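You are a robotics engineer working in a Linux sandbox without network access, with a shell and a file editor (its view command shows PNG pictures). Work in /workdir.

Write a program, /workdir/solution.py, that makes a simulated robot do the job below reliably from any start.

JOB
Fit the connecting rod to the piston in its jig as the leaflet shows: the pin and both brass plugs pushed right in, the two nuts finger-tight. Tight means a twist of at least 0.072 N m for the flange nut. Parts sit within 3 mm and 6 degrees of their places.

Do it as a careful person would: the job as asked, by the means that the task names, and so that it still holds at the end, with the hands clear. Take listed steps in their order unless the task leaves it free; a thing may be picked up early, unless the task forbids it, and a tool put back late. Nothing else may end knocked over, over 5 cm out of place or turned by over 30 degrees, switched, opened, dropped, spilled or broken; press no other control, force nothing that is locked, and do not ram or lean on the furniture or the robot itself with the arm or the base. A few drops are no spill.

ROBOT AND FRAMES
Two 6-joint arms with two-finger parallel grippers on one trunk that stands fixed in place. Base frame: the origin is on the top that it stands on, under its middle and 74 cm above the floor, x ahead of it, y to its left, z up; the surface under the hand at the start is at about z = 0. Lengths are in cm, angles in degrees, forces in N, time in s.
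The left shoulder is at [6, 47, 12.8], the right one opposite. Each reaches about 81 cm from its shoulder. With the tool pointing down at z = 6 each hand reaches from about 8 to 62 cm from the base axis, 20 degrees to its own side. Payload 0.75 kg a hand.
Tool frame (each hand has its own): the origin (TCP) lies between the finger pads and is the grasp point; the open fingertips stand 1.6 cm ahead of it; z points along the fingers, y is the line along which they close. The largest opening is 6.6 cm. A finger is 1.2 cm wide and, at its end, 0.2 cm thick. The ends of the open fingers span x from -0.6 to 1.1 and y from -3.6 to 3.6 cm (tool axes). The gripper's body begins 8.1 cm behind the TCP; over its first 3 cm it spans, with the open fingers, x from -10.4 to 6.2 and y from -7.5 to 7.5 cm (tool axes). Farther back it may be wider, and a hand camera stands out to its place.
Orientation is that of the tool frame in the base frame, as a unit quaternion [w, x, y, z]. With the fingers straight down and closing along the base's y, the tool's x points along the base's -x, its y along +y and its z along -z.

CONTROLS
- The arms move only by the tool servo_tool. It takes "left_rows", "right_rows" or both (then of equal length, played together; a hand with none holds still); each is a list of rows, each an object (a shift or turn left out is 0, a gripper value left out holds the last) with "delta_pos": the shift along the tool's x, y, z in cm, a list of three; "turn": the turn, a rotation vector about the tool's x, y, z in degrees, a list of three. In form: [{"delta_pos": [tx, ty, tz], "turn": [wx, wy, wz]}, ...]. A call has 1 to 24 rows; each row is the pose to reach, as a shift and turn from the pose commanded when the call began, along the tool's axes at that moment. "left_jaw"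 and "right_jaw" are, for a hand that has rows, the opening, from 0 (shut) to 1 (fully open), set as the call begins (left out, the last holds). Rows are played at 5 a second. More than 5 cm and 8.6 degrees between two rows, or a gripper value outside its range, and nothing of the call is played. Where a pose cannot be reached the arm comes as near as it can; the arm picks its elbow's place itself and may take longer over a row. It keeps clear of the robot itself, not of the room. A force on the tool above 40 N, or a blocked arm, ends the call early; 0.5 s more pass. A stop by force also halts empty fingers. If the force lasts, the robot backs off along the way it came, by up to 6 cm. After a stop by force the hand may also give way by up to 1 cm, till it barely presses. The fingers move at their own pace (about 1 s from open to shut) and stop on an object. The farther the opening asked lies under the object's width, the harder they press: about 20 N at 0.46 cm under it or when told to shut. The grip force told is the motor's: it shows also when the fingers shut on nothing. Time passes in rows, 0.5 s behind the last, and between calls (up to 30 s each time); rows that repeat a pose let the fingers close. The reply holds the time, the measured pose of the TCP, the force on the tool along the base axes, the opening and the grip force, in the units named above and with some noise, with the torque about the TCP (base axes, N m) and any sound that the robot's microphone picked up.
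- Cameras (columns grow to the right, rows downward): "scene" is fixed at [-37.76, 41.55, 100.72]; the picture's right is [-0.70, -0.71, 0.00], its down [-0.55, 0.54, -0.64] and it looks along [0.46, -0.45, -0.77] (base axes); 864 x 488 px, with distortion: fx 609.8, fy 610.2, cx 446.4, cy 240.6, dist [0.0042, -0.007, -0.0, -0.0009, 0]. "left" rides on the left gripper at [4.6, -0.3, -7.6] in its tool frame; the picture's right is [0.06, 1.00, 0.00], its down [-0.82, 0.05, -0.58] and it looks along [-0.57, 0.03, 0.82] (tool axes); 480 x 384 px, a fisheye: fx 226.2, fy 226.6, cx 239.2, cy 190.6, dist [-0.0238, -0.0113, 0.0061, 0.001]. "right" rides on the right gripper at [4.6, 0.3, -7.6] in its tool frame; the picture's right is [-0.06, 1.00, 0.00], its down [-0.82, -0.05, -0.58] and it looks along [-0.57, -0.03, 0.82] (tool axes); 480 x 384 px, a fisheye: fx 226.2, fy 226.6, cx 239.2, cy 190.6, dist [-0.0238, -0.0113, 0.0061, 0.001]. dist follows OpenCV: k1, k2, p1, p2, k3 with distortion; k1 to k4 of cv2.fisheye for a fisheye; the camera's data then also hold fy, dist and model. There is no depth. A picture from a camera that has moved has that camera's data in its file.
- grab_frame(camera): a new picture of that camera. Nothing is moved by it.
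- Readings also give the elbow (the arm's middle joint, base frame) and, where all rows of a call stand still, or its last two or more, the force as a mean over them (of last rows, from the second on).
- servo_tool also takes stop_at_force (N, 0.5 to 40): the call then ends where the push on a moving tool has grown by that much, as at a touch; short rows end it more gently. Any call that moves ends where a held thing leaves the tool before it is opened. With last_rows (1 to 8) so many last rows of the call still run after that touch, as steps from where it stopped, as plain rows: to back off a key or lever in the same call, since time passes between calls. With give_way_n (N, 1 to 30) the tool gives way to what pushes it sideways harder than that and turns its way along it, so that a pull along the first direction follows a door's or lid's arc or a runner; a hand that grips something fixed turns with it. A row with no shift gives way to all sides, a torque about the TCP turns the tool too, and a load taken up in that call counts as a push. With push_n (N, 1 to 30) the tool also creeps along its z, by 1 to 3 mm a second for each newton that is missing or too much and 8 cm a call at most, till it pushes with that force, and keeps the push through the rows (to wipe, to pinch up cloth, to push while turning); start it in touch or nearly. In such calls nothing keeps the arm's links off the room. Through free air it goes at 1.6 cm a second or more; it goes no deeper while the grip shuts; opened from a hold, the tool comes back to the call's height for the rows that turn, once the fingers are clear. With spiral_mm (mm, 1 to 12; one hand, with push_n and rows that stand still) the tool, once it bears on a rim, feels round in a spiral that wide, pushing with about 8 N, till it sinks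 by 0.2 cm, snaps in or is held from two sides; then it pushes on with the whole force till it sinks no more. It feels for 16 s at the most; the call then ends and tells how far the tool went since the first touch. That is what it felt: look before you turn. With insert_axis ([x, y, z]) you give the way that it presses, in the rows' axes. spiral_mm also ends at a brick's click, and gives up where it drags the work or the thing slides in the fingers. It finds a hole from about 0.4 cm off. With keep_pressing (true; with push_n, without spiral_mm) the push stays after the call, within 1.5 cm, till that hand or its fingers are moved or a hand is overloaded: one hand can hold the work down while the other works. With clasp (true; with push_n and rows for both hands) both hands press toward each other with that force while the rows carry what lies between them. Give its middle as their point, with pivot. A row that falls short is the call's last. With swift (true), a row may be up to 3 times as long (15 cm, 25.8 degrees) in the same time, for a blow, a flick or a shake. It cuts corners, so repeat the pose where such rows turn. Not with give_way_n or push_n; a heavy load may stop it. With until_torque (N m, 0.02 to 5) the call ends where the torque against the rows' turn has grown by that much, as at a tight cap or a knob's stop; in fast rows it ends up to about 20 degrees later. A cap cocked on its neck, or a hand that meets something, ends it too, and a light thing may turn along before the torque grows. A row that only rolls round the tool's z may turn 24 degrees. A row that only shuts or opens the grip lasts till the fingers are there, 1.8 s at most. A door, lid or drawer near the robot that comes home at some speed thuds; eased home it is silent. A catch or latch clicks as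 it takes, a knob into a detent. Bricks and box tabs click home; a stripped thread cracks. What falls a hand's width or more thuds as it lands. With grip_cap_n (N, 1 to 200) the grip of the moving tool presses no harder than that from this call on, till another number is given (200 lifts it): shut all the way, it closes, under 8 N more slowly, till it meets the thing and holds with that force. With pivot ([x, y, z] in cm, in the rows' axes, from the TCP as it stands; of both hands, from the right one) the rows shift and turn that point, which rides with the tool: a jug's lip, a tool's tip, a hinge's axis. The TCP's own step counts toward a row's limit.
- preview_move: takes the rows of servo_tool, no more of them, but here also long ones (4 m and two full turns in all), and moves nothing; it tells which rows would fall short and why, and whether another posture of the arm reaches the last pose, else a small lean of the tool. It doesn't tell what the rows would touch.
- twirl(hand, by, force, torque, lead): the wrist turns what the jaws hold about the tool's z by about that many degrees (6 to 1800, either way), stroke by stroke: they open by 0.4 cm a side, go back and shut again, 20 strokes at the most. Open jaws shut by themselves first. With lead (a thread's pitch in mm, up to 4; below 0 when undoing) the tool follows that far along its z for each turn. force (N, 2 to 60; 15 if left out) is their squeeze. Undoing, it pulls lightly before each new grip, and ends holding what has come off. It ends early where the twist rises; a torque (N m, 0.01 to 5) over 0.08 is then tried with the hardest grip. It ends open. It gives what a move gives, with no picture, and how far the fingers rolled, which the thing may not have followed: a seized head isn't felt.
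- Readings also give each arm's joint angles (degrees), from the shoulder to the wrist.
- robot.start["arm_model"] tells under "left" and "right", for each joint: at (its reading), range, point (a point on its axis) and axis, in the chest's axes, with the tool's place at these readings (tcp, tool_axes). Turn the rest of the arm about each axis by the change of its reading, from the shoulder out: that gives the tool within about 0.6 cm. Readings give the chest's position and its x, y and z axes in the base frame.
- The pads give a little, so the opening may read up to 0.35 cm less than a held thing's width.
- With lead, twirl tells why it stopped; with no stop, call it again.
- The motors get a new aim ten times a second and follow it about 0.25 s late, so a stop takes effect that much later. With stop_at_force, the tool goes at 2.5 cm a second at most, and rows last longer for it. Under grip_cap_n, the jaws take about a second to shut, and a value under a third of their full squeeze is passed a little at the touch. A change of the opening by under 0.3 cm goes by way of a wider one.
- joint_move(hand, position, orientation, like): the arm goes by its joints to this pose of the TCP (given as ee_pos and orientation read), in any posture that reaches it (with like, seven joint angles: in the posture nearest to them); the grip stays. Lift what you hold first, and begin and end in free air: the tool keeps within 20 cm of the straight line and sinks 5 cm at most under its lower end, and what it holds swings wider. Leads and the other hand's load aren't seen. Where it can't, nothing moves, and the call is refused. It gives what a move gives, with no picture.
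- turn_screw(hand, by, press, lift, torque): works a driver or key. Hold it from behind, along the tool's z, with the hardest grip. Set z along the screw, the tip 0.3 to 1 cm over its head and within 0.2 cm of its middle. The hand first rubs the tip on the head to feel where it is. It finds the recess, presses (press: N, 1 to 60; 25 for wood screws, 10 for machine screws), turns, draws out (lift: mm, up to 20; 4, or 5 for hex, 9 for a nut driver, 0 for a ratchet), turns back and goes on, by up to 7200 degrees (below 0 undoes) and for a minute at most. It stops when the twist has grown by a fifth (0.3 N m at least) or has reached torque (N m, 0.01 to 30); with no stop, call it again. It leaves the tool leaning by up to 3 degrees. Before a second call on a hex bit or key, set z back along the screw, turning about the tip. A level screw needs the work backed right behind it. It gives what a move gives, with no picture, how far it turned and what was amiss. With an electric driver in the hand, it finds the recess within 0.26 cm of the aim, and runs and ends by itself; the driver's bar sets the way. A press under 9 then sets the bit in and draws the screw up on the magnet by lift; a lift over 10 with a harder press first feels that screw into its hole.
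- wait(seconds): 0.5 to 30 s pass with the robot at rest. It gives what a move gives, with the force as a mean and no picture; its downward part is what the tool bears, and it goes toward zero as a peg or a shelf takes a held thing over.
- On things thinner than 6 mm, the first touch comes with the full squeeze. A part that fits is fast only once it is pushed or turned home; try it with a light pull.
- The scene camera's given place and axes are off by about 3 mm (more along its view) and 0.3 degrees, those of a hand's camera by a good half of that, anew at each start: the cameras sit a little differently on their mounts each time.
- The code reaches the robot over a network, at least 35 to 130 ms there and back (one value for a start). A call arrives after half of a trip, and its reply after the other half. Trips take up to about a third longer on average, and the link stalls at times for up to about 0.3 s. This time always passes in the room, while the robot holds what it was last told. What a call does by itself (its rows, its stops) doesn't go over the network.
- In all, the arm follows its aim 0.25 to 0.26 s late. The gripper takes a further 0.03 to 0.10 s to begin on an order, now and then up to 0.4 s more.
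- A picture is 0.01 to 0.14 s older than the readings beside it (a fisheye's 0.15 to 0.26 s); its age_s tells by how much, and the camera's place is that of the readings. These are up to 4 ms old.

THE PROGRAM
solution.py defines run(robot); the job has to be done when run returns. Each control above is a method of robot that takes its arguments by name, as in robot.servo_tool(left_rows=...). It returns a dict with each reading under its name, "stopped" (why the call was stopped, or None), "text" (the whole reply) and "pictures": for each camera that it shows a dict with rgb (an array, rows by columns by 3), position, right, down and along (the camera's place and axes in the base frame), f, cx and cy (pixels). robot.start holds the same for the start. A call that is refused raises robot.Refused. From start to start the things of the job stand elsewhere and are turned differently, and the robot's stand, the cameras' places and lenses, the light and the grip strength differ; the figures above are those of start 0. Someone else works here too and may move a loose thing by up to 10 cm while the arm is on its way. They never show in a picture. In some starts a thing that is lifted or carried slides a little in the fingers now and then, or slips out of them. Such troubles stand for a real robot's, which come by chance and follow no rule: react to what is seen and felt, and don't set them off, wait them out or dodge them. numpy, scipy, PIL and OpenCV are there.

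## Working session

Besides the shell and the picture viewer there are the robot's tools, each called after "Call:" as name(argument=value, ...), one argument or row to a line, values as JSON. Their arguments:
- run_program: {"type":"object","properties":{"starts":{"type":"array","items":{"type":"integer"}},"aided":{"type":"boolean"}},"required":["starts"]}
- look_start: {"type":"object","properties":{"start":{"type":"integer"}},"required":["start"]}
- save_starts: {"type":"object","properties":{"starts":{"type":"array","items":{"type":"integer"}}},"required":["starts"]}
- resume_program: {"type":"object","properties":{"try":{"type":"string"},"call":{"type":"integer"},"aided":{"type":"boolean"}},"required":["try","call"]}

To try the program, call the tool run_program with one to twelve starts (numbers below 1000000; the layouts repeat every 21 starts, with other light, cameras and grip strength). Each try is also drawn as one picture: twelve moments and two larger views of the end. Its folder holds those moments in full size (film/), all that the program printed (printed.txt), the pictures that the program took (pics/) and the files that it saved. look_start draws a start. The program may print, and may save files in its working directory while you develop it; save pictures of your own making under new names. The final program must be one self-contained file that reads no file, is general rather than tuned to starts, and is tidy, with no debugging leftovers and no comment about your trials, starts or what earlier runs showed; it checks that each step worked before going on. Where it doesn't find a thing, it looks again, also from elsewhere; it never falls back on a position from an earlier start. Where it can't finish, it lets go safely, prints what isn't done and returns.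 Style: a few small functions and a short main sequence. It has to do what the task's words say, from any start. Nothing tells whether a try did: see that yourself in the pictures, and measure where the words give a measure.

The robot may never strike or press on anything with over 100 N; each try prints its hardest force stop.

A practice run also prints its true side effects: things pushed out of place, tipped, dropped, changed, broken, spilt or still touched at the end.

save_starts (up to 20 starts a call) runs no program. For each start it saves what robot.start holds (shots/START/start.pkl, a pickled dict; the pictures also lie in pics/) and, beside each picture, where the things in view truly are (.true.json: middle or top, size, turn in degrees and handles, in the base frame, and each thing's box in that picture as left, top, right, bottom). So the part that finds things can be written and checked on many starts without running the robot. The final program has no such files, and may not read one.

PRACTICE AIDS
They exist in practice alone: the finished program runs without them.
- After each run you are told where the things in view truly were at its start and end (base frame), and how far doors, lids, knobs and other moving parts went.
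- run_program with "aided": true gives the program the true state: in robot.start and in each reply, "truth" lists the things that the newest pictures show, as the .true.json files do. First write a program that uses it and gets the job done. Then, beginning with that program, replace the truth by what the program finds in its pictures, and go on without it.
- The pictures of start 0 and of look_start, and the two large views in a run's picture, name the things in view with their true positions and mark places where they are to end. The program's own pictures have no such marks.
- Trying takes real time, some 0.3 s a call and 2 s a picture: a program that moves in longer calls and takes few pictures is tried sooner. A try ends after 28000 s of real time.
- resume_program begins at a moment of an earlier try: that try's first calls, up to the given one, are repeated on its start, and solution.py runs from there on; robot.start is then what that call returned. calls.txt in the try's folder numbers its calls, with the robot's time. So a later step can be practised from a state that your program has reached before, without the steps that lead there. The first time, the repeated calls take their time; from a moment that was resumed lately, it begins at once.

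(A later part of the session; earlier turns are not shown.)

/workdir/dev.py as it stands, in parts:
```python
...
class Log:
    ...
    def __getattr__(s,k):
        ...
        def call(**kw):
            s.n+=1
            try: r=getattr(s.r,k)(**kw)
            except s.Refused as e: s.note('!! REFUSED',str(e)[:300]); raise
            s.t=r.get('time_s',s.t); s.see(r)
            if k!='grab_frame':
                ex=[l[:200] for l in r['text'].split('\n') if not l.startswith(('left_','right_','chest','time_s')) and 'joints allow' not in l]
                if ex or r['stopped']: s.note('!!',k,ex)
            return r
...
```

Call:
run_program(
  starts=[9,6,3],
  aided=true,
)

```text
start 9: the program crashed; ended at 788 s after 338 calls; force stops 6, the hardest at 66 N; side effects: none; picture: runs/027_start9/film.png
truly, at the start (base frame, cm): connecting rod middle [34.3, 15.5, 9.0], turned -84.0 degrees; gudgeon pin middle [-0.1, 26.3, 0.8], turned 57.0 degrees; pin plug middle [4.4, 19.7, 0.7], turned -175.0 degrees; pin plug middle [15.5, 35.8, 0.7], turned 19.0 degrees; rod shell middle [23.0, 12.1, 0.8], turned -3.0 degrees; setting mandrel middle [27.4, -31.1, 1.7], turned 60.0 degrees; rod cap middle [33.4, 3.4, 1.1], turned -176.0 degrees; flange nut middle [5.6, -19.4, 0.5], turned -69.0 degrees; flange nut middle [1.1, -27.4, 0.5], turned 114.0 degrees; piston middle [16.0, 0.0, 7.1], turned -90.0 degrees; rod holder middle [34.3, 15.5, 6.1], turned -84.0 degrees; leaflet middle [45.2, -24.9, 13.3], turned -79.0 degrees; mandrel holder middle [21.0, -24.0, 1.1], turned -90.0 degrees; pin holder middle [13.2, 26.0, 1.1], turned -118.0 degrees; blue bench bin middle [59.0, 47.0, 3.8], turned -87.0 degrees; nut holder middle [9.0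, -29.0, 0.9], turned -90.0 degrees
truly, at the end (base frame, cm): connecting rod middle [16.0, 0.0, 13.3], turned -90.0 degrees; pin plug middle [-0.3, 9.4, 0.7], turned 1.0 degrees; pin plug middle [15.9, 1.5, 7.2], turned 92.0 degrees; rod shell middle [23.0, 12.1, 0.8], turned -3.0 degrees; setting mandrel middle [27.4, -31.1, 1.7], turned 60.0 degrees; rod cap middle [33.4, 3.4, 1.1], turned -176.0 degrees; flange nut middle [5.6, -19.4, 0.5], turned -69.0 degrees; flange nut middle [1.1, -27.4, 0.5], turned 114.0 degrees; piston middle [16.0, 0.0, 7.1], turned -87.0 degrees; pin holder middle [13.2, 26.0, 1.1], turned -118.0 degrees; rod holder middle [34.1, 15.5, 6.1], turned -84.0 degrees; nut holder middle [9.0, -29.0, 0.9], turned -90.0 degrees; mandrel holder middle [21.0, -24.0, 1.1], turned -90.0 degrees
Not finished: the plug could not be fitted
Traceback (most recent call last):
  File "solution.py", line 3, in run
    def run(robot): drive(robot)
                    ~~~~~^^^^^^^
  File "/workdir/dev.py", line 68, in drive
    try: asm.run(log)
         ~~~~~~~^^^^^
  File "/workdir/asm.py", line 1397, in run
    station.park(station.busy)
    ~~~~~~~~~~~~^^^^^^^^^^^^^^
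  File "/workdir/asm.py", line 920, in park
    self.go(arm, at(26, 47 * arm.side, 33) @ DOWN)
    ~~~~~~~^^^^^^^^^^^^^^^^^^^^^^^^^^^^^^^^^^^^^^^
  File "/workdir/asm.py", line 917, in go
    raise Trouble("the arm did not get there")
asm.Trouble: the arm did not get there

start 6: the program crashed; ended at 1473 s after 703 calls; force stops 27, the hardest at 61 N; side effects: none; picture: runs/027_start6/film.png
truly, at the start (base frame, cm): connecting rod middle [31.9, 16.9, 9.0], turned -61.0 degrees; gudgeon pin middle [1.8, 17.4, 0.8], turned 129.0 degrees; pin plug middle [12.1, 13.1, 0.7], turned -42.0 degrees; pin plug middle [14.3, 36.5, 0.7], turned 131.0 degrees; rod shell middle [7.5, -17.0, 0.8], turned -37.0 degrees; setting mandrel middle [18.4, -11.6, 1.7], turned -89.0 degrees; rod cap middle [22.6, -38.5, 1.1], turned -132.0 degrees; flange nut middle [12.1, -18.6, 0.5], turned 174.0 degrees; flange nut middle [13.5, -23.1, 0.5], turned 0.0 degrees; leaflet middle [49.5, -24.4, 13.3], turned -72.0 degrees; mandrel holder middle [21.0, -24.0, 1.1], turned -90.0 degrees; blue bench bin middle [59.0, 47.0, 3.8], turned -87.0 degrees; rod holder middle [31.9, 16.9, 6.1], turned -61.0 degrees; pin holder middle [11.7, 25.5, 1.1], turned -98.0 degrees; nut holder middle [9.0, -29.0, 0.9], turned -90.0 degrees
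truly, at the end (base frame, cm): connecting rod middle [16.0, 0.0, 13.3], turned -90.0 degrees; gudgeon pin middle [28.3, 2.6, 0.8], turned -119.0 degrees; pin plug middle [12.1, 13.1, 0.7], turned -42.0 degrees; pin plug middle [14.3, 36.5, 0.7], turned 131.0 degrees; rod shell middle [7.5, -17.0, 0.8], turned -37.0 degrees; setting mandrel middle [18.4, -11.6, 1.7], turned -89.0 degrees; rod cap middle [22.6, -38.5, 1.1], turned -132.0 degrees; flange nut middle [12.1, -18.6, 0.5], turned 174.0 degrees; flange nut middle [13.5, -23.1, 0.5], turned 0.0 degrees; rod holder middle [31.4, 16.9, 6.1], turned -60.0 degrees; piston middle [16.0, 0.0, 7.1], turned -94.0 degrees; pin holder middle [11.7, 25.5, 1.1], turned -98.0 degrees; mandrel holder middle [21.0, -24.0, 1.1], turned -90.0 degrees; leaflet middle [49.5, -24.4, 13.3], turned -72.0 degrees; nut holder middle [9.0, -29.0, 0.9], turned -90.0 degrees
Not finished: the pin could not be fitted
Traceback (most recent call last):
  File "solution.py", line 3, in run
    def run(robot): drive(robot)
                    ~~~~~^^^^^^^
  File "/workdir/dev.py", line 68, in drive
    try: asm.run(log)
         ~~~~~~~^^^^^
  File "/workdir/asm.py", line 1397, in run
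    station.park(station.busy)
    ~~~~~~~~~~~~^^^^^^^^^^^^^^
  File "/workdir/asm.py", line 920, in park
    self.go(arm, at(26, 47 * arm.side, 33) @ DOWN)
    ~~~~~~~^^^^^^^^^^^^^^^^^^^^^^^^^^^^^^^^^^^^^^^
  File "/workdir/asm.py", line 917, in go
    raise Trouble("the arm did not get there")
asm.Trouble: the arm did not get there

start 3: the program crashed; ended at 282 s after 162 calls; force stops 29, the hardest at 65 N; side effects: pn pin is still touched; pn rod is still touched; picture: runs/027_start3/film.png
truly, at the start (base frame, cm): connecting rod middle [22.9, 19.1, 9.0], turned -51.0 degrees; gudgeon pin middle [5.6, 24.6, 0.8], turned -88.0 degrees; pin plug middle [1.5, 17.6, 0.7], turned 107.0 degrees; pin plug middle [3.5, 34.0, 0.7], turned -147.0 degrees; rod shell middle [21.3, -11.7, 0.8], turned 52.0 degrees; setting mandrel middle [0.6, -18.4, 1.7], turned -157.0 degrees; rod cap middle [32.3, -6.1, 1.1], turned 177.0 degrees; flange nut middle [9.9, -19.2, 0.5], turned -29.0 degrees; flange nut middle [1.5, -25.2, 0.5], turned 124.0 degrees; rod holder middle [22.9, 19.1, 6.1], turned -51.0 degrees; leaflet middle [51.2, -21.1, 13.3], turned -98.0 degrees; piston middle [16.0, 0.0, 7.1], turned -90.0 degrees; mandrel holder middle [21.0, -24.0, 1.1], turned -90.0 degrees; pin holder middle [9.6, 24.7, 1.1], turned -87.0 degrees; nut holder middle [9.0, -29.0, 0.9], turned -90.0 degrees
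truly, at the end (base frame, cm): connecting rod middle [16.0, 0.0, 13.3], turned -90.0 degrees; gudgeon pin middle [15.1, -6.1, 6.7], turned -92.0 degrees; pin plug middle [1.5, 17.6, 0.7], turned 107.0 degrees; pin plug middle [3.5, 34.0, 0.7], turned -147.0 degrees; rod shell middle [21.3, -11.7, 0.8], turned 52.0 degrees; setting mandrel middle [0.6, -18.4, 1.7], turned -157.0 degrees; rod cap middle [32.3, -6.1, 1.1], turned 177.0 degrees; flange nut middle [9.9, -19.2, 0.5], turned -29.0 degrees; flange nut middle [1.5, -25.2, 0.5], turned 124.0 degrees; piston middle [16.0, 0.0, 7.1], turned -90.0 degrees; mandrel holder middle [21.0, -24.0, 1.1], turned -90.0 degrees; nut holder middle [9.0, -29.0, 0.9], turned -90.0 degrees; rod holder middle [22.6, 19.4, 6.1], turned -51.0 degrees; pin holder middle [9.0, 25.8, 1.1], turned -88.0 degrees; leaflet middle [51.2, -21.1, 13.3], turned -98.0 degrees; blue bench bin middle [59.0, 47.0, 3.8], turned -87.0 degrees
Not finished: the pin could not be fitted
Traceback (most recent call last):
  File "solution.py", line 3, in run
    def run(robot): drive(robot)
                    ~~~~~^^^^^^^
  File "/workdir/dev.py", line 68, in drive
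    try: asm.run(log)
         ~~~~~~~^^^^^
  File "/workdir/asm.py", line 1397, in run
    station.park(station.busy)
    ~~~~~~~~~~~~^^^^^^^^^^^^^^
  File "/workdir/asm.py", line 920, in park
    self.go(arm, at(26, 47 * arm.side, 33) @ DOWN)
    ~~~~~~~^^^^^^^^^^^^^^^^^^^^^^^^^^^^^^^^^^^^^^^
  File "/workdir/asm.py", line 917, in go
    raise Trouble("the arm did not get there")
asm.Trouble: the arm did not get there
```

```bash
cd /workdir && grep -vE "sighting|route [0-9]+ 0.0 0.0" runs/027_start9/log.txt | cut -c1-230 | head -150
```

```text
[35 56s] holder [(np.float64(0.456314586981677), array([34.87, 15.36, 12.84, -0.35, -0.12, 94.93])), (np.float64(0.2837028840280227), array([14.54, -1.8 , 12.99,  0.18,  0.68, -0.9 ])), (np.float64(0.25330381953259057), array([  6
[35 56s] cal [array([-1.73,  0.36,  0.12,  4.67, -2.91, -3.29, -0.05, -0.07,  0.07,  0.03, -0.45, -0.16]), array([-0.24, -0.09, -0.07, -0.14, -0.19,  2.68,  0.05,  0.07, -0.01,  0.51,  0.44, -0.02])] [16.49  0.05  0.    0.    0.  
[35 56s] CHECKPOINT 0 cpu 16.06
[35 56s] === STEP connecting rod
[35 56s] views left [0. 0.]
[40 76s] examine connecting rod 0.36 [ 0.12 -0.11  0.22  0.4   0.41  0.28] TRUE [([34.3, 15.5, 9.0], -84.0, 0)]
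[40 76s] choose connecting rod direct 0.08 seat 0.0 detour -9.92 None
[43 85s] last look connecting rod 0.42 [-0.09 -0.   -0.  ] [ 0.13 -0.48  0.06] TRUE [([34.3, 15.5, 9.0], -84.0, 0)]
[44 88s] settle [-0.36 -0.22 -0.33] [ 0.08 -0.7  -0.06]
[45 91s] settle [ 0.02  0.05 -0.08] [ 0.15 -0.01 -0.17]
[46 92s] advance 1 [ 0.15  0.08 -1.55] [0.4, 0.1, 1.4]
[47 94s] advance 2.03 [ 0.07  0.17 -0.55] [-0.1, 0.0, 1.1]
[48 95s] advance 2.58 [ 0.1   0.15 -0.04] [0.5, 0.1, 1.2]
[49 97s] gripped connecting rod 0.04 1.91 [ 0.07 -0.1  -0.06 -0.09 -0.1   0.39]
[51 99s] in hand connecting rod 0.22 1.91 [-0.01  0.02 -0.   -0.32 -0.19  0.15] TRUE [([34.0, 15.6, 11.9], -84.0, 2)] prior [34.04 15.56 11.86]
[51 99s] route 12 10.95 0.3
[54 104s] in hand connecting rod 0.2 1.91 [ 0.04  0.02 -0.05 -0.34  0.06 -0.06] TRUE [([16.3, -0.1, 17.1], -90.0, 1)] prior [16.22 -0.01 17.1 ]
[54 104s] jig offset 0.73 [-0.01  0.   -0.02]
[55 107s] settle [-0.36 -0.06  1.5 ] [-1.96 -0.27  0.19]
[56 109s] settle [-0.02 -0.2   0.09] [-0.04  0.15 -0.1 ]
[57 112s] settle [ 0.02  0.02 -0.14] [0.1  0.05 0.06]
[58 113s] advance 1 [ 0.06 -0.07 -3.26] [2.0, -5.5, -1.9]
[59 115s] advance 2.12 [ 0.04 -0.05 -2.15] [1.4, -5.3, -2.5]
[60 116s] advance 3.23 [-0.01 -0.07 -1.09] [1.8, -6.0, -1.6]
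[61 118s] advance 4.3 [-0.01 -0.04 -0.01] [1.8, -5.9, -1.3]
[61 118s] inserted connecting rod 0.01 (0, 0)
[63 121s] views left [0. 0.]
[68 133s] examine connecting rod 0.35 [ 0.03  0.03  0.06 -0.15 -0.58 -0.25] TRUE [([16.0, 0.0, 13.3], -90.0, 0)]
[68 133s] CHECKPOINT 1 cpu 18.76
[68 133s] === STEP pin
[68 133s] look for pin [37.5 19.   0. ]
[68 133s] views left [2.67 0.48 0.  ]
[75 151s] spot pin 0.38 0.02 0 [ 48.25  17.14   0.76  -1.46 -20.05  84.04]
[75 151s] spot pin 0.28 0.01 0 [46.23 15.76  0.83 12.59 18.68 98.19]
[75 151s] spot pin 0.27 0.03 0 [  47.99   15.33    0.55  -18.77  -18.81 -103.29]
[75 151s] spot pin 0.26 0.07 0 [ 38.45  18.27   1.4   -0.01  -0.02 -84.27]
[75 151s] spot pin 0.26 0.01 0 [46.67 17.81  1.37 -0.01  0.06 19.92]
[75 151s] spot pin 0.24 0.07 0 [ 38.5   18.3    1.5   -0.04  -0.04 -83.55]
[75 151s] spot pin 0.22 0.06 0 [38.4  18.67  1.37 -0.03  0.04 96.72]
[75 151s] spot pin 0.21 0.02 0 [ 48.5   14.21   1.11  -8.34  21.52 -55.71]
[75 151s] spot pin 0.2 0.01 0 [ 49.58  14.35   1.06 -19.74   5.49  24.96]
[75 151s] spot pin 0.2 0.07 0 [ 38.91  14.51   1.64 -18.05 -13.15 -78.37]
[75 151s] spot pin 0.19 0.03 0 [36.78 10.57  1.85 -0.    0.02  4.5 ]
[75 151s] spot pin 0.19 0.07 0 [ 38.92  14.52   1.64  -5.57 -21.45 -76.77]
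[75 151s] spot pin 0.18 0.05 0 [39.25 12.72  0.95 -0.05  0.05 99.91]
[75 151s] spot pin 0.18 0.07 0 [ 30.74  15.56   0.96  -0.01  -0.01 -83.91]
[75 151s] spot pin 0.17 0.02 0 [ 48.38  17.16   0.62  20.59  -1.68 -93.87]
[75 151s] spot pin 0.17 0.07 0 [ 38.91  14.51   1.63 -18.13 -13.33 -78.12]
[75 151s] spot pin 0.17 0.06 0 [  37.07   19.41    1.41    0.06   -0.   -175.18]
[75 151s] spot pin 0.17 0.03 0 [ 48.06  17.08   1.33 -26.73   5.7   70.06]
[75 151s] spot pin 0.16 0.07 0 [  33.93   11.63    0.98    0.06   -0.   -175.09]
[75 151s] spot pin 0.15 0.01 0 [ 46.41  13.7    1.12  -0.     0.   121.32]
[75 151s] spot pin 0.15 0.09 0 [  32.69   18.99    1.35   -0.12    0.   -174.24]
[75 151s] spot pin 0.13 0.08 0 [31.06 12.57  0.49 -6.36  9.43 95.2 ]
[75 151s] spot pin 0.13 0.02 0 [ 45.95  15.74   1.2   -0.03   0.03 100.03]
[75 151s] spot pin 0.13 0.01 0 [ 46.18  16.84   0.68 -14.13  16.11 -71.59]
[75 151s] look for pin [ 0.5 26.5  0. ]
[75 151s] views left [0. 0. 0.]
[82 183s] spot pin 0.42 0.33 0 [   0.65   26.54    0.74    0.     -0.01 -123.7 ]
[82 183s] look for pin [31.25 18.    0.  ]
[82 183s] look for pin [ 35.5 -56.5   0. ]
[82 183s] choose pin direct 10.59 seat 0.01 detour 0.59 None
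[85 199s] last look pin 0.0 [-0.62  0.88  0.01] [ 0.03 -0.02  1.16] TRUE [([7.6, 27.9, 0.8], 24.0, 18)]
[85 199s] TROUBLE pin the pin is no longer there
[85 199s] look for pin [ 0.65 26.54  0.74]
[85 199s] views left [0. 0. 0.]
[91 213s] spot pin 0.6 0.4 0 [ 8.36 28.08  0.89  0.   -0.13 24.42]
[91 213s] look for pin [37.5 19.   0. ]
[91 213s] look for pin [ 0.5 26.5  0. ]
[91 213s] look for pin [31.25 18.    0.  ]
[91 213s] look for pin [ 35.5 -56.5   0. ]
[91 213s] choose pin direct 0.01 seat 0.01 detour -10.0 None
[94 228s] last look pin 0.39 [-0.08  0.05  0.02] [-0.23  0.35 -0.32] TRUE [([7.6, 27.9, 0.8], 24.0, 18)]
[95 230s] settle [-0.27  0.11  0.03] [-0.5   0.42  0.18]
[96 233s] settle [-0.06 -0.01  0.01] [ 0.03 -0.04 -0.03]
[97 234s] advance 1 [ 0.89  0.42 -1.25] [-0.3, 0.0, 2.2]
[98 236s] advance 1.86 [ 0.35  0.23 -0.55] [-0.8, -0.8, 1.9]
[99 237s] advance 2.55 [-0.04  0.03 -0.06] [-0.6, -1.0, 0.8]
[100 239s] gripped pin 0.03 1.49 [ 0.1   0.06 -0.03  0.1   0.14 -0.01]
[102 241s] in hand pin 0.29 1.49 [ 0.07  0.   -0.1   0.03  0.41  0.11] TRUE [([8.0, 28.2, 4.9], 24.0, 20)] prior [ 8.03 28.44  5.05]
[106 250s] in hand pin 0.26 1.49 [ 0.14 -0.01 -0.19  0.04  0.2   0.14] TRUE [([15.9, 5.6, 6.8], -91.0, 20)] prior [16.18  6.09  7.  ]
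[106 250s] jig offset 0.59 [0.31 0.15 0.07]
[107 253s] settle [-0.18 -0.5   0.3 ] [ 0.38 -0.55 -0.19]
[108 256s] settle [-0.08  0.06  0.02] [ 0.12  0.03 -0.16]
[109 258s] settle [0.02 0.02 0.03] [-0.14  0.07  0.29]
[110 260s] advance 1 [-0.   -2.43  0.11] [-0.3, 5.5, 0.9]
[111 261s] advance 1.89 [ 0.03 -2.18  0.31] [-4.4, 23.7, 8.5]
[111 261s] inserted pin 2.18 (0, 0)
[113 263s] in hand pin 0.24 1.49 [-0.13  0.   -0.14  0.03 -7.01  0.1 ] TRUE [([15.8, 5.1, 6.7], -91.0, 23)] prior [16.09  5.62  6.69]
[113 263s] jig offset 0.58 [0.34 0.16 0.04]
[114 266s] settle [-0.29 -0.4   0.34] [ 0.5  -0.56 -0.12]
[115 268s] settle [-0.03 -0.09  0.02] [ 0.3  -0.05 -0.21]
[116 270s] advance 1 [ 0.01 -2.95  0.39] [-1.3, 12.1, 1.9]
[117 271s] advance 1.49 [ 0.01 -2.94  0.76] [-3.0, 20.2, 3.7]
[117 271s] inserted pin 2.94 (0, 0)
[119 273s] in hand pin 0.26 1.49 [-0.04  0.   -0.1  -0.01 -5.72 -0.08] TRUE [([16.1, 5.3, 6.4], -90.0, 23)] prior [16.36  5.73  6.63]
[119 273s] jig offset 0.56 [0.28 0.12 0.08]
[120 276s] settle [-0.35 -0.42  0.31] [ 0.54 -0.45 -0.09]
[121 278s] settle [ 0.06 -0.07 -0.02] [ 0.05 -0.11 -0.09]
[122 280s] settle [-0.02  0.03 -0.04] [ 0.15 -0.04 -0.03]
[123 282s] advance 1 [-0.05 -2.94  0.5 ] [-0.6, 14.3, 2.6]
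[124 283s] advance 1.38 [-0.04 -2.92  0.63] [-1.9, 19.0, 5.0]
[124 283s] inserted pin 2.92 (0.1, 0)
[126 285s] in hand pin 0.27 1.49 [ 0.03 -0.   -0.15 -0.02 -2.14 -0.15] TRUE [([16.2, 5.2, 6.3], -90.0, 22)] prior [16.42  5.59  6.65]
[126 285s] jig offset 0.56 [0.22 0.08 0.08]
[127 288s] settle [-0.31 -0.36  0.29] [ 0.59 -0.65 -0.26]
[128 290s] settle [-0.04 -0.07  0.04] [-0.13 -0.21  0.12]
[129 292s] advance 1 [-0.12 -3.03  0.42] [-1.3, 12.6, 3.4]
[130 293s] advance 1.39 [-0.1  -2.97  0.7 ] [-2.1, 16.8, 5.3]
[130 293s] inserted pin 2.98 (-0.1, 0)
[132 294s] in hand pin 0.33 1.49 [ 0.02 -0.   -0.15  0.01 -3.63  0.01] TRUE [([16.1, 5.3, 6.2], -91.0, 24)] prior [16.32  5.76  6.59]
[132 294s] jig offset 0.57 [0.2  0.08 0.1 ]
[133 297s] settle [-0.31 -0.38  0.35] [ 0.73 -0.58 -0.12]
[134 300s] settle [ 0.03 -0.07 -0.  ] [-0.19 -0.01  0.12]
[135 301s] advance 1 [-0.06 -3.02  0.12] [-3.2, 14.7, 5.5]
[136 303s] advance 1.4 [ 0.03 -2.43  0.11] [-2.1, 10.9, 3.5]
[137 304s] advance 1.99 [ 0.03 -2.35  0.16] [-4.1, 22.4, 8.7]
[137 304s] inserted pin 2.35 (0, 0.1)
[139 306s] in hand pin 0.28 1.49 [ -0.02  -0.    -0.1   -0.02 -10.12  -0.12] TRUE [([16.0, 5.1, 6.5], -91.0, 26)] prior [16.2   5.55  6.82]
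[139 306s] jig offset 0.6 [0.18 0.05 0.06]
[140 308s] !! servo_tool ['stops so far: 1, the hardest at 54 N', 'stopped in row 7 (left hand): the force on the tool passed its limit at 54 N (the readings are from after the stop); the commanded pose is now the measured one']
[140 308s] settle [-0.13 -1.97 -0.47] [ 0.41 -0.45 -0.68]
[141 309s] !! servo_tool ['stops so far: 2, the hardest at 66 N', 'stopped in row 3 (left hand): the force on the tool passed its limit at 66 N (the readings are from after the stop); the commanded pose is now the measured one']
[141 309s] settle [-0.13 -1.95 -0.46] [ 0.41 -0.45 -0.68]
[142 310s] !! servo_tool ['stops so far: 3, the hardest at 66 N', 'stopped in row 3 (left hand): the force on the tool passed its limit at 58 N (the readings are from after the stop); the commanded pose is now the measured one']
[142 310s] settle [-0.19 -1.97 -0.5 ] [ 0.44 -0.45 -0.43]
[143 311s] !! servo_tool ['stops so far: 4, the hardest at 66 N', 'stopped in row 3 (left hand): the force on the tool passed its limit at 50 N (the readings are from after the stop); the commanded pose is now the measured one']
[143 311s] settle [-0.15 -1.98 -0.53] [ 0.24 -0.54 -0.23]
[144 312s] !! servo_tool ['stops so far: 5, the hardest at 66 N', 'stopped in row 3 (left hand): the force on the tool passed its limit at 50 N (the readings are from after the stop); the commanded pose is now the measured one']
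[144 312s] settle [-0.12 -2.   -0.54] [ 0.15 -0.64 -0.37]
[145 313s] !! servo_tool ['stops so far: 6, the hardest at 66 N', 'stopped in row 2 (left hand): the force on the tool passed its limit at 54 N (the readings are from after the stop); the commanded pose is now the measured one']
[145 313s] settle [-0.12 -2.06 -0.55] [ 0.01 -0.82 -0.34]
[146 315s] !! servo_tool ['stops so far: 6, the hardest at 66 N']
[146 315s] advance 1 [-0.08 -5.52 -0.65] [-7.8, 34.5, 5.7]
[146 315s] inserted pin 5.52 (0, -0.1)
[147 316s] !! servo_tool ['stops so far: 6, the hardest at 66 N']
[147 316s] TROUBLE pin the pin does not go in
[147 316s] route 14 10.65 1.13
[148 320s] !! servo_tool ['stops so far: 6, the hardest at 66 N']
[149 322s] !! servo_tool ['stops so far: 6, the hardest at 66 N']
[150 322s] in hand pin 0.3 1.49 [-0.07  0.   -0.   -0.01  3.06 -0.05] TRUE [([3.6, 8.5, 2.3], -90.0, 23)] prior [3.78 9.14 2.85]
[151 324s] !! servo_tool ['stops so far: 6, the hardest at 66 N']
[151 324s] settle [-0.3   0.3  -0.35] [0.31 0.75 0.32]
[152 327s] !! servo_tool ['stops so far: 6, the hardest at 66 N']
[152 327s] settle [-0.04  0.07  0.09] [0.05 0.01 0.1 ]
[153 328s] !! servo_tool ['stops so far: 6, the hardest at 66 N']
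[153 328s] advance 1 [ 0.01  0.09 -0.65] [-0.4, 0.6, 6.3]
[154 330s] !! servo_tool ['stops so far: 6, the hardest at 66 N']
[154 330s] advance 1.65 [ 0.02  0.32 -0.51] [0.9, 3.5, 13.1]
[154 330s] inserted pin 0.51 (0, 0)
```

```bash
cd /workdir && sed -i "s/if not l.startswith(('left_','right_','chest','time_s'))/if not l.startswith(('left_','right_','chest','time_s','stops so'))/" dev.py; grep -vE "sighting|route [0-9]+ 0.0 0.0|\['stops so far[^']*'\]|spot pin [0-9.]+ 0.[01]|settle|look for|views" runs/027_start9/log.txt | cut -c1-200 | sed -n '72,150p'
```

```text
[147 316s] TROUBLE pin the pin does not go in
[147 316s] route 14 10.65 1.13
[150 322s] in hand pin 0.3 1.49 [-0.07  0.   -0.   -0.01  3.06 -0.05] TRUE [([3.6, 8.5, 2.3], -90.0, 23)] prior [3.78 9.14 2.85]
[153 328s] advance 1 [ 0.01  0.09 -0.65] [-0.4, 0.6, 6.3]
[154 330s] advance 1.65 [ 0.02  0.32 -0.51] [0.9, 3.5, 13.1]
[154 330s] inserted pin 0.51 (0, 0)
[162 348s] spot pin 0.51 0.32 0 [ 3.9   8.83  0.82 12.31 12.17 88.95]
[162 348s] choose pin direct 6.63 seat 0.01 detour -3.38 None
[164 355s] last look pin 0.37 [ 0.05 -0.03  0.04] [-0.1   0.05  0.02] TRUE [([3.3, 8.6, 0.8], -90.0, 23)]
[167 362s] advance 1 [ 0.01 -0.73 -1.36] [1.2, 1.8, 0.6]
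[168 363s] advance 2.05 [-0.05 -0.19 -0.46] [0.3, 2.2, 0.7]
[169 365s] advance 2.54 [-0.02  0.07 -0.02] [0.2, 1.2, 1.0]
[170 366s] gripped pin -0.02 1.5 [ 0.08 -0.07 -0.04 -0.01  0.35  0.46]
[172 368s] in hand pin 0.27 1.5 [-0.02  0.01 -0.05  0.01  0.36  0.01] TRUE [([3.4, 8.8, 4.6], -89.0, 22)] prior [3.63 8.98 4.69]
[175 372s] in hand pin 0.26 1.5 [ 0.09 -0.   -0.06 -0.03 -0.23 -0.17] TRUE [([15.8, 5.7, 7.0], -90.0, 18)] prior [16.04  5.86  7.2 ]
[175 372s] jig offset 0.57 [0.28 0.07 0.09]
[179 381s] advance 1 [-0.06 -2.38 -0.1 ] [-1.1, 2.6, -0.3]
[180 383s] advance 1.98 [-0.04 -1.34 -0.09] [-1.7, 3.8, -0.1]
[181 384s] advance 3.02 [ 0.03 -0.32 -0.08] [-2.0, 2.4, 0.6]
[182 386s] advance 3.34 [ 0.03 -0.21 -0.08] [-2.2, 12.0, 4.5]
[183 387s] advance 3.55 [ 0.05 -0.19 -0.07] [-2.7, 16.9, 6.2]
[184 388s] advance 3.74 [ 0.04 -0.18 -0.06] [-4.0, 20.8, 8.8]
[185 390s] advance 3.93 [ 0.06 -0.17 -0.06] [-3.8, 27.1, 14.5]
[185 390s] inserted pin 0.17 (0, 0)
[191 401s] advance 1 [ 0.   -1.63  0.15] [-0.6, 2.8, -0.3]
[192 403s] advance 1.99 [-0.12 -0.61  0.05] [-1.4, 2.2, 0.8]
[193 404s] advance 2.6 [-0.14 -0.2  -0.  ] [-0.7, 11.1, 4.2]
[194 406s] advance 2.8 [-0.13 -0.2   0.01] [-2.2, 18.1, 7.7]
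[195 407s] advance 3.01 [-0.12 -0.21  0.03] [-3.0, 27.0, 11.9]
[196 408s] advance 3.22 [-0.11 -0.2   0.03] [-3.0, 31.2, 14.4]
[196 408s] pushed pin 0.2 TRUE [([16.0, 0.4, 7.2], -91.0, 31)]
[200 414s] CHECKPOINT 2 cpu 60.59
[200 414s] === STEP plug
[208 440s] spot plug 0.56 0.28 0.43 [  1.46 -27.21   0.45  65.62 -71.51  58.3 ]
[208 440s] spot plug 0.56 0.21 0.25 [  6.11 -18.98   2.23  75.73 -64.68  75.74]
[208 440s] spot plug 0.13 0.28 0.43 [  1.47 -27.21   0.44 -91.03 -49.35 -86.88]
[216 467s] spot plug 0.69 0.33 0.22 [  16.23   35.95    0.73   28.89    3.44 -164.04]
[216 467s] choose plug direct 9.94 seat 0.03 detour -0.09 None
[218 471s] last look plug 0.29 [ 0.01 -0.03  0.02] [-0.18  0.49  2.03] TRUE [([4.4, 19.7, 0.7], -175.0, 20), ([15.5, 35.8, 0.7], 19.0, 20)]
[221 478s] advance 1 [-0.53 -0.13 -1.38] [1.0, 0.1, 0.5]
[222 479s] advance 1.82 [-0.26 -0.11 -0.65] [0.5, 1.0, 1.2]
[223 480s] advance 2.52 [-0.06  0.02  0.04] [0.1, 0.4, 1.3]
[224 482s] gripped plug -0.01 1.43 [ 0.02 -0.03 -0.06 -0.24  0.3  -0.51]
[226 484s] in hand plug 0.29 1.43 [-0.   -0.   -0.04 -0.01 -1.52 -0.03] TRUE [([4.4, 19.7, 0.7], -175.0, 20), ([15.0, 36.1, 4.8], 17.0, 19)] prior [15.24 36.15  4.9 ]
[229 490s] in hand plug 0.27 1.43 [ 0.08 -0.   -0.1  -0.    0.44 -0.01] TRUE [([4.4, 19.7, 0.7], -175.0, 20), ([15.8, 4.5, 7.0], 91.0, 10)] prior [16.09  4.77  7.11]
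[229 490s] jig offset 0.59 [0.31 0.16 0.05]
[232 497s] advance 1 [ 0.09 -0.91  0.05] [-0.2, 3.4, 0.0]
[233 499s] advance 1.91 [ 0.03 -0.11 -0.03] [-0.8, 8.4, 2.6]
[234 500s] advance 2.02 [ 0.02 -0.1  -0.04] [-0.4, 9.6, 4.8]
[235 501s] advance 2.12 [-0.01 -0.02 -0.06] [-2.3, 10.3, 5.2]
[235 501s] inserted plug 0.02 (0, 0)
[240 510s] advance 1 [-0.06 -0.87 -0.08] [-0.1, 1.7, 0.8]
[241 512s] advance 1.87 [-0.05 -0.06  0.03] [-1.0, 2.6, 0.3]
[241 512s] pushed plug 0.06 TRUE [([4.4, 19.7, 0.7], -175.0, 20), ([15.9, 1.5, 7.2], 92.0, 15)]
[245 517s] CHECKPOINT 3 cpu 75.74
[245 517s] === STEP plug
[251 531s] spot plug 0.71 0.35 0.2 [ 4.96 19.87  0.66 -0.5  19.9   2.84]
[251 531s] choose plug direct inf seat 1.01 detour 0.0 (np.float64(2.520235592580054e-05), 'left', array([  0.5 ,   9.5 ,   0.68,   0.  , 160.  ,   0.  ]))
[253 536s] last look plug 0.42 [-0.02  0.05 -0.04] [ 0.02 -0.09  0.26] TRUE [([4.4, 19.7, 0.7], -175.0, 20), ([15.9, 1.5, 7.2], 92.0, 15)]
[257 545s] advance 1 [ 0.59  0.03 -1.37] [-0.8, -0.3, 0.4]
[258 547s] advance 1.99 [ 0.21  0.11 -0.42] [-1.4, -0.4, 0.7]
[259 548s] advance 2.46 [0.02 0.09 0.05] [-0.5, -0.5, 1.1]
[260 549s] gripped plug -0.04 1.42 [ 0.06 -0.03 -0.09 -0.    0.07  0.19]
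[262 551s] in hand plug 0.33 1.42 [ 0.05  0.    0.18  0.02  4.47 -0.06] TRUE [([4.6, 20.2, 4.7], -175.0, 19), ([15.9, 1.5, 7.2], 92.0, 15)] prior [ 4.62 20.39  4.62]
[266 562s] in hand plug 0.35 1.42 [-0.04  0.    0.06  0.02  0.4  -0.07] TRUE [([0.0, 9.1, 2.6], 1.0, 24), ([15.9, 1.5, 7.2], 92.0, 15)] prior [0.28 9.24 2.5 ]
[269 568s] advance 1 [ 0.11 -0.06 -0.44] [-0.2, 0.4, 1.3]
[270 570s] advance 1.44 [ 0.12  0.1  -0.23] [2.3, 3.6, 7.2]
[271 571s] advance 1.67 [ 0.06  0.1  -0.12] [1.3, 7.1, 9.3]
[272 572s] advance 1.79 [ 0.02 -0.16  0.21] [1.2, 6.6, 9.1]
[272 572s] inserted plug -0.21 (0, 0)
[280 593s] spot plug 0.71 0.34 0.19 [   0.43    9.61    0.69   30.76    0.44 -175.69]
[280 593s] choose plug direct 1.03 seat 1.01 detour -9.98 None
[282 605s] route 32 84.87 1.5
[282 605s] TROUBLE plug the arm did not get there
[282 605s] route 28 37.77 0.5
[287 621s] route 19 68.93 0.61
[289 626s] spot plug 0.67 0.29 0.17 [   0.24    9.57    0.69   30.91    0.5  -175.46]
[289 626s] choose plug direct 32.34 seat 1.01 detour 0.0 (np.float64(0.0001676943188688542), 'left', array([ 11.  , -11.5 ,   0.68,   5.24,  19.54, -29.69]))
[289 626s] route 27 136.09 4.65
```

```bash
cd /workdir && for s in 3 6; do echo == $s; grep -vE "sighting|route [0-9]+ 0.0 0.0|\['stops so far[^']*'\]|spot pin [0-9.]+ 0.[01]|settle|look for|views" runs/027_start$s/log.txt | cut -c1-200 | sed -n '4,62p'; done
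```

```text
== 3
[35 53s] === STEP connecting rod
[41 76s] examine connecting rod 0.36 [ 0.11 -0.08  0.09 -0.24  0.42 -0.35] TRUE [([22.9, 19.1, 9.0], -51.0, 0)]
[41 76s] choose connecting rod direct 0.03 seat 0.0 detour -9.97 None
[43 80s] last look connecting rod 0.41 [-0.06 -0.04 -0.02] [ 0.22 -0.56 -0.2 ] TRUE [([22.9, 19.1, 9.0], -51.0, 0)]
[46 87s] advance 1 [ 0.02  0.04 -1.5 ] [0.1, 0.6, 0.0]
[47 88s] advance 2.04 [ 0.02  0.07 -0.47] [1.0, -0.1, 1.5]
[48 89s] advance 2.51 [0.04 0.07 0.04] [0.4, 1.1, 0.8]
[49 91s] gripped connecting rod -0.04 1.91 [ 0.07 -0.01 -0.05 -0.37 -0.05 -0.02]
[51 93s] in hand connecting rod 0.24 1.91 [-0.01  0.02 -0.04 -0.21 -0.37 -0.06] TRUE [([22.6, 19.5, 12.3], -51.0, 2)] prior [22.43 19.64 12.37]
[54 97s] in hand connecting rod 0.21 1.91 [ 0.01  0.   -0.01  0.29 -0.01 -0.02] TRUE [([16.0, -0.1, 17.2], -90.0, 1)] prior [16.04 -0.06 17.34]
[54 97s] jig offset 0.71 [-0.02  0.01 -0.01]
[59 108s] advance 1 [ 0.01 -0.05 -3.32] [1.5, -5.1, -1.1]
[60 110s] advance 2.15 [ 0.01 -0.05 -2.17] [1.0, -5.9, -3.5]
[61 112s] advance 3.3 [ 0.03 -0.05 -1.1 ] [0.6, -5.2, -2.0]
[62 113s] advance 4.37 [ 0.03  0.03 -0.23] [2.1, -5.4, -2.2]
[63 114s] advance 4.6 [-0.    0.08 -0.13] [0.9, -5.3, -0.3]
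[64 116s] advance 4.72 [-0.02  0.1  -0.13] [1.2, -4.7, 0.4]
[65 117s] advance 4.85 [-0.02  0.14 -0.11] [1.3, -5.1, 2.0]
[66 118s] advance 4.96 [-0.02  0.16 -0.11] [2.5, -3.7, 2.9]
[67 119s] advance 5.07 [-0.02  0.16 -0.11] [1.7, -4.4, 3.2]
[67 119s] inserted connecting rod 0.11 (0, 0)
[74 134s] examine connecting rod 0.36 [ 0.06  0.01  0.12 -0.61 -0.7   0.11] TRUE [([16.0, 0.0, 13.3], -90.0, 0)]
[74 134s] CHECKPOINT 1 cpu 19.1
[74 134s] === STEP pin
[82 156s] spot pin 0.43 0.46 0 [ 5.57 24.68  1.12 -0.09  0.11 92.28]
[82 156s] choose pin direct 18.95 seat 0.43 detour 8.53 None
[84 164s] route 29 50.39 4.48
[87 172s] last look pin 0.35 [-0.73  0.16 -0.02] [-0.01 -0.07  0.84] TRUE [([5.6, 24.6, 0.8], -88.0, 23)]
[90 179s] advance 1 [-0.08  0.94 -1.04] [0.4, -5.8, 0.3]
[91 180s] advance 2.11 [-0.06  0.15 -0.57] [0.6, -6.5, 2.0]
[92 182s] advance 2.65 [-0.04 -0.38 -0.56] [0.4, -5.7, 5.5]
[93 183s] advance 2.83 [-0.05 -0.52 -0.55] [0.3, -7.2, 3.9]
[94 184s] advance 2.91 [-0.05 -0.54 -0.55] [0.3, -8.1, 5.7]
[95 185s] gripped pin 0.07 1.46 [ 0.88  0.09 -0.    0.03  0.93  0.15]
[97 187s] in hand pin 0.23 1.46 [ 0.02  0.01 -0.08 -0.01 -1.06 -0.03] TRUE [([5.7, 24.0, 1.9], -88.0, 20)] prior [ 4.94 23.92  2.15]
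[97 187s] route 19 5.48 0.3
[100 193s] in hand pin 0.18 1.46 [ 0.13  0.   -0.19 -0.02  0.43 -0.04] TRUE [([16.4, -6.3, 6.9], -91.0, 21)] prior [16.15 -6.07  7.11]
[100 193s] jig offset 0.23 [-0.05 -0.16  0.11]
[104 202s] advance 1 [-0.06  2.56 -0.05] [-0.4, -11.7, 2.8]
[105 204s] advance 1.83 [-0.11  2.46  0.97] [-1.6, -17.6, 0.7]
[105 204s] inserted pin 2.46 (0, 0)
[107 205s] in hand pin 0.22 1.46 [ -0.08  -0.01  -0.29  -0.02 -19.4   -0.03] TRUE [([16.1, -5.7, 6.8], -90.0, 30)] prior [15.89 -5.52  6.82]
[107 205s] jig offset 0.24 [-0.07 -0.24  0.01]
[111 214s] advance 1 [-0.08  2.48 -0.07] [-1.2, -6.6, 2.2]
[112 216s] advance 1.82 [-0.04  2.4   0.54] [-3.1, -16.7, 2.6]
[112 216s] inserted pin 2.4 (0, 0)
[114 217s] in hand pin 0.22 1.47 [  0.06  -0.    -0.15  -0.02 -12.57  -0.14] TRUE [([16.2, -5.8, 6.5], -90.0, 26)] prior [16.07 -5.57  6.73]
[114 217s] jig offset 0.31 [-0.12  0.03  0.13]
[121 234s] advance 1 [0.09 2.75 0.58] [-0.4, -3.3, -1.2]
[122 235s] advance 1.52 [0.05 2.51 0.61] [-1.0, -8.6, 3.5]
[122 235s] inserted pin 2.51 (0.1, 0)
[124 236s] in hand pin 0.22 1.47 [ 0.02 -0.   -0.04  0.   -0.39  0.01] TRUE [([15.9, -5.1, 6.3], -90.0, 21)] prior [15.86 -4.89  6.7 ]
[124 236s] jig offset 0.35 [-0.13  0.03  0.02]
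[125 238s] !! servo_tool ['stops so far: 1, the hardest at 52 N', 'stopped in row 2 (right hand): the force on the tool passed its limit at 52 N (the readings are from after the stop); the commanded p
[126 239s] !! servo_tool ['stops so far: 2, the hardest at 52 N', 'stopped in row 3 (right hand): the force on the tool passed its limit at 46 N (the readings are from after the stop); the commanded p
[127 240s] !! servo_tool ['stops so far: 3, the hardest at 52 N', 'stopped in row 3 (right hand): the force on the tool passed its limit at 52 N (the readings are from after the stop); the commanded p
[128 241s] !! servo_tool ['stops so far: 4, the hardest at 52 N', 'stopped in row 3 (right hand): the force on the tool passed its limit at 49 N (the readings are from after the stop); the commanded p
[129 242s] !! servo_tool ['stops so far: 5, the hardest at 52 N', 'stopped in row 3 (right hand): the force on the tool passed its limit at 50 N (the readings are from after the stop); the commanded p
[130 243s] !! servo_tool ['stops so far: 6, the hardest at 52 N', 'stopped in row 3 (right hand): the force on the tool passed its limit at 47 N (the readings are from after the stop); the commanded p
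== 6
[35 52s] === STEP connecting rod
[40 73s] examine connecting rod 0.32 [ 0.09 -0.05  0.03 -0.19  0.23 -0.4 ] TRUE [([31.9, 16.9, 9.0], -61.0, 0)]
[40 73s] choose connecting rod direct 0.03 seat 0.0 detour -9.97 None
[43 81s] last look connecting rod 0.41 [-0.08 -0.01  0.02] [ 0.34 -0.51  0.21] TRUE [([31.9, 16.9, 9.0], -61.0, 0)]
[47 90s] advance 1 [ 0.07  0.07 -1.6 ] [0.5, -0.5, 0.2]
[48 92s] advance 1.99 [ 0.09 -0.02 -0.5 ] [0.0, -0.4, 0.7]
[49 93s] advance 2.49 [ 0.05  0.01 -0.01] [-0.2, -0.1, 0.6]
[50 94s] gripped connecting rod 0.01 1.88 [ 0.11 -0.   -0.   -0.01 -0.04  0.02]
[52 96s] in hand connecting rod 0.23 1.88 [-0.08  0.01 -0.01 -0.28 -0.56  0.07] TRUE [([31.5, 17.4, 11.9], -61.0, 2)] prior [31.55 17.29 11.88]
[55 101s] in hand connecting rod 0.18 1.88 [ 0.34  0.02  0.13  0.15 -1.3   0.03] TRUE [([16.5, 0.1, 16.5], -90.0, 1)] prior [16.52  0.1  16.86]
[55 101s] jig offset 0.69 [ 0.03 -0.    0.  ]
[59 110s] advance 1 [-0.   -0.01 -3.05] [1.6, -6.5, -1.7]
[60 112s] advance 2.05 [ 0.15 -0.03 -2.23] [1.3, -5.6, -1.4]
[61 113s] advance 2.87 [ 0.16 -0.06 -1.53] [1.8, -5.2, -0.4]
[62 114s] advance 3.57 [ 0.12  0.06 -1.23] [1.5, -5.6, 1.6]
[63 116s] advance 3.88 [ 0.12  0.09 -1.19] [0.3, -4.9, 3.3]
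[63 116s] inserted connecting rod 1.19 (0, 0)
[65 117s] in hand connecting rod 0.22 1.88 [-0.24 -0.02  0.19  0.01 -1.98  0.18] TRUE [([15.6, 0.5, 16.1], -90.0, 6)] prior [16.09  0.45 16.37]
[65 117s] jig offset 0.69 [ 0.01 -0.01 -0.03]
[70 129s] advance 1 [ 0.08  0.05 -3.17] [1.5, -5.2, -1.3]
[71 130s] advance 2.12 [ 0.1  -0.01 -2.02] [1.3, -5.7, -1.6]
[72 132s] advance 3.27 [ 0.1   0.02 -0.95] [1.3, -6.5, -1.9]
[73 133s] advance 4.22 [-0.07  0.05 -0.41] [2.6, -6.3, -0.7]
[74 135s] advance 4.63 [-0.09  0.15 -0.06] [2.2, -5.0, 1.5]
[74 135s] inserted connecting rod 0.06 (0, 0)
[81 150s] examine connecting rod 0.35 [-0.01  0.02  0.09 -0.48 -0.67  0.11] TRUE [([16.0, 0.0, 13.3], -90.0, 0)]
[81 150s] CHECKPOINT 1 cpu 19.78
[81 150s] === STEP pin
[87 170s] route 37 54.77 0.3
[90 181s] route 32 54.77 0.3
[97 201s] spot pin 0.4 0.33 0 [  2.24  17.31   0.82   0.04   0.06 -51.7 ]
[97 201s] choose pin direct 0.08 seat 0.08 detour -10.0 None
[100 214s] last look pin 0.4 [ 0.08 -0.   -0.01] [ 0.15  0.11 -0.76] TRUE [([1.8, 17.4, 0.8], 129.0, 119)]
[103 221s] advance 1 [ 0.69 -0.75 -1.28] [-0.4, -0.1, 2.1]
[104 222s] advance 1.88 [ 0.25 -0.31 -0.61] [-0.6, -0.1, 1.7]
[105 223s] advance 2.6 [-0.06  0.06 -0.07] [-0.2, 0.2, 1.9]
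[106 225s] gripped pin 0.0 1.48 [ 0.13 -0.06 -0.05  0.26  0.25  0.03]
[108 227s] in hand pin 0.25 1.48 [ 0.11  0.   -0.2   0.01  0.51  0.03] TRUE [([2.2, 18.0, 4.6], 128.0, 117)] prior [ 2.45 18.2   4.56]
[109 227s] !! REFUSED row 3 steps farther than a row can; nothing moved
[109 227s] TROUBLE pin row 3 steps farther than a row can; nothing moved
[109 227s] route 32 1.68 0.03
[113 239s] in hand pin 0.21 1.48 [ 0.05 -0.01 -0.07  0.03 -0.18  0.11] TRUE [([32.1, 3.3, 1.6], 31.0, 119)] prior [32.32  3.33  1.89]
[116 246s] advance 1 [-0.21  0.04 -0.68] [1.0, -0.4, 0.2]
[117 248s] advance 1.68 [-0.18  0.08 -0.34] [1.3, 0.6, 4.6]
[118 249s] advance 2.02 [-0.19  0.19 -0.3 ] [0.8, 0.9, 8.4]
[119 250s] advance 2.32 [-0.19  0.25 -0.31] [1.5, 1.1, 9.5]
[119 250s] inserted pin 0.31 (0, 0)
[121 253s] route 41 5.48 0.3
[128 274s] spot pin 0.41 0.28 0 [32.09  2.01  0.95  0.    0.   34.96]
[128 274s] choose pin direct 0.08 seat 0.08 detour -10.0 None
[130 277s] last look pin 0.22 [-0.07  0.    0.07] [ 0.04 -0.04 -0.74] TRUE [([31.8, 2.5, 0.8], 35.0, 135)]
[133 284s] advance 1 [-0.83 -0.59 -1.05] [0.7, -0.5, 1.4]
[134 286s] advance 2.01 [-0.3  -0.16 -0.41] [0.6, -0.9, 1.4]
[135 287s] advance 2.54 [-0.02 -0.02  0.02] [2.0, 0.1, 1.3]
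[136 288s] gripped pin 0.0 1.49 [ 0.   -0.09 -0.05  0.15  0.3  -0.09]
[138 290s] in hand pin 0.21 1.49 [ 0.2   0.01 -0.32  0.07  0.48  0.25] TRUE [([31.2, 2.9, 3.6], 33.0, 137)] prior [31.22  2.74  3.74]
[141 296s] in hand pin 0.23 1.49 [ 0.11 -0.01 -0.2   0.01  0.66  0.02] TRUE [([16.0, 5.9, 6.3], 90.0, 135)] prior [16.2   6.32  6.5 ]
[141 296s] jig offset 0.54 [0.14 0.15 0.01]
[148 312s] advance 1 [-0.1  -3.05  0.37] [-2.9, 19.1, 4.9]
```

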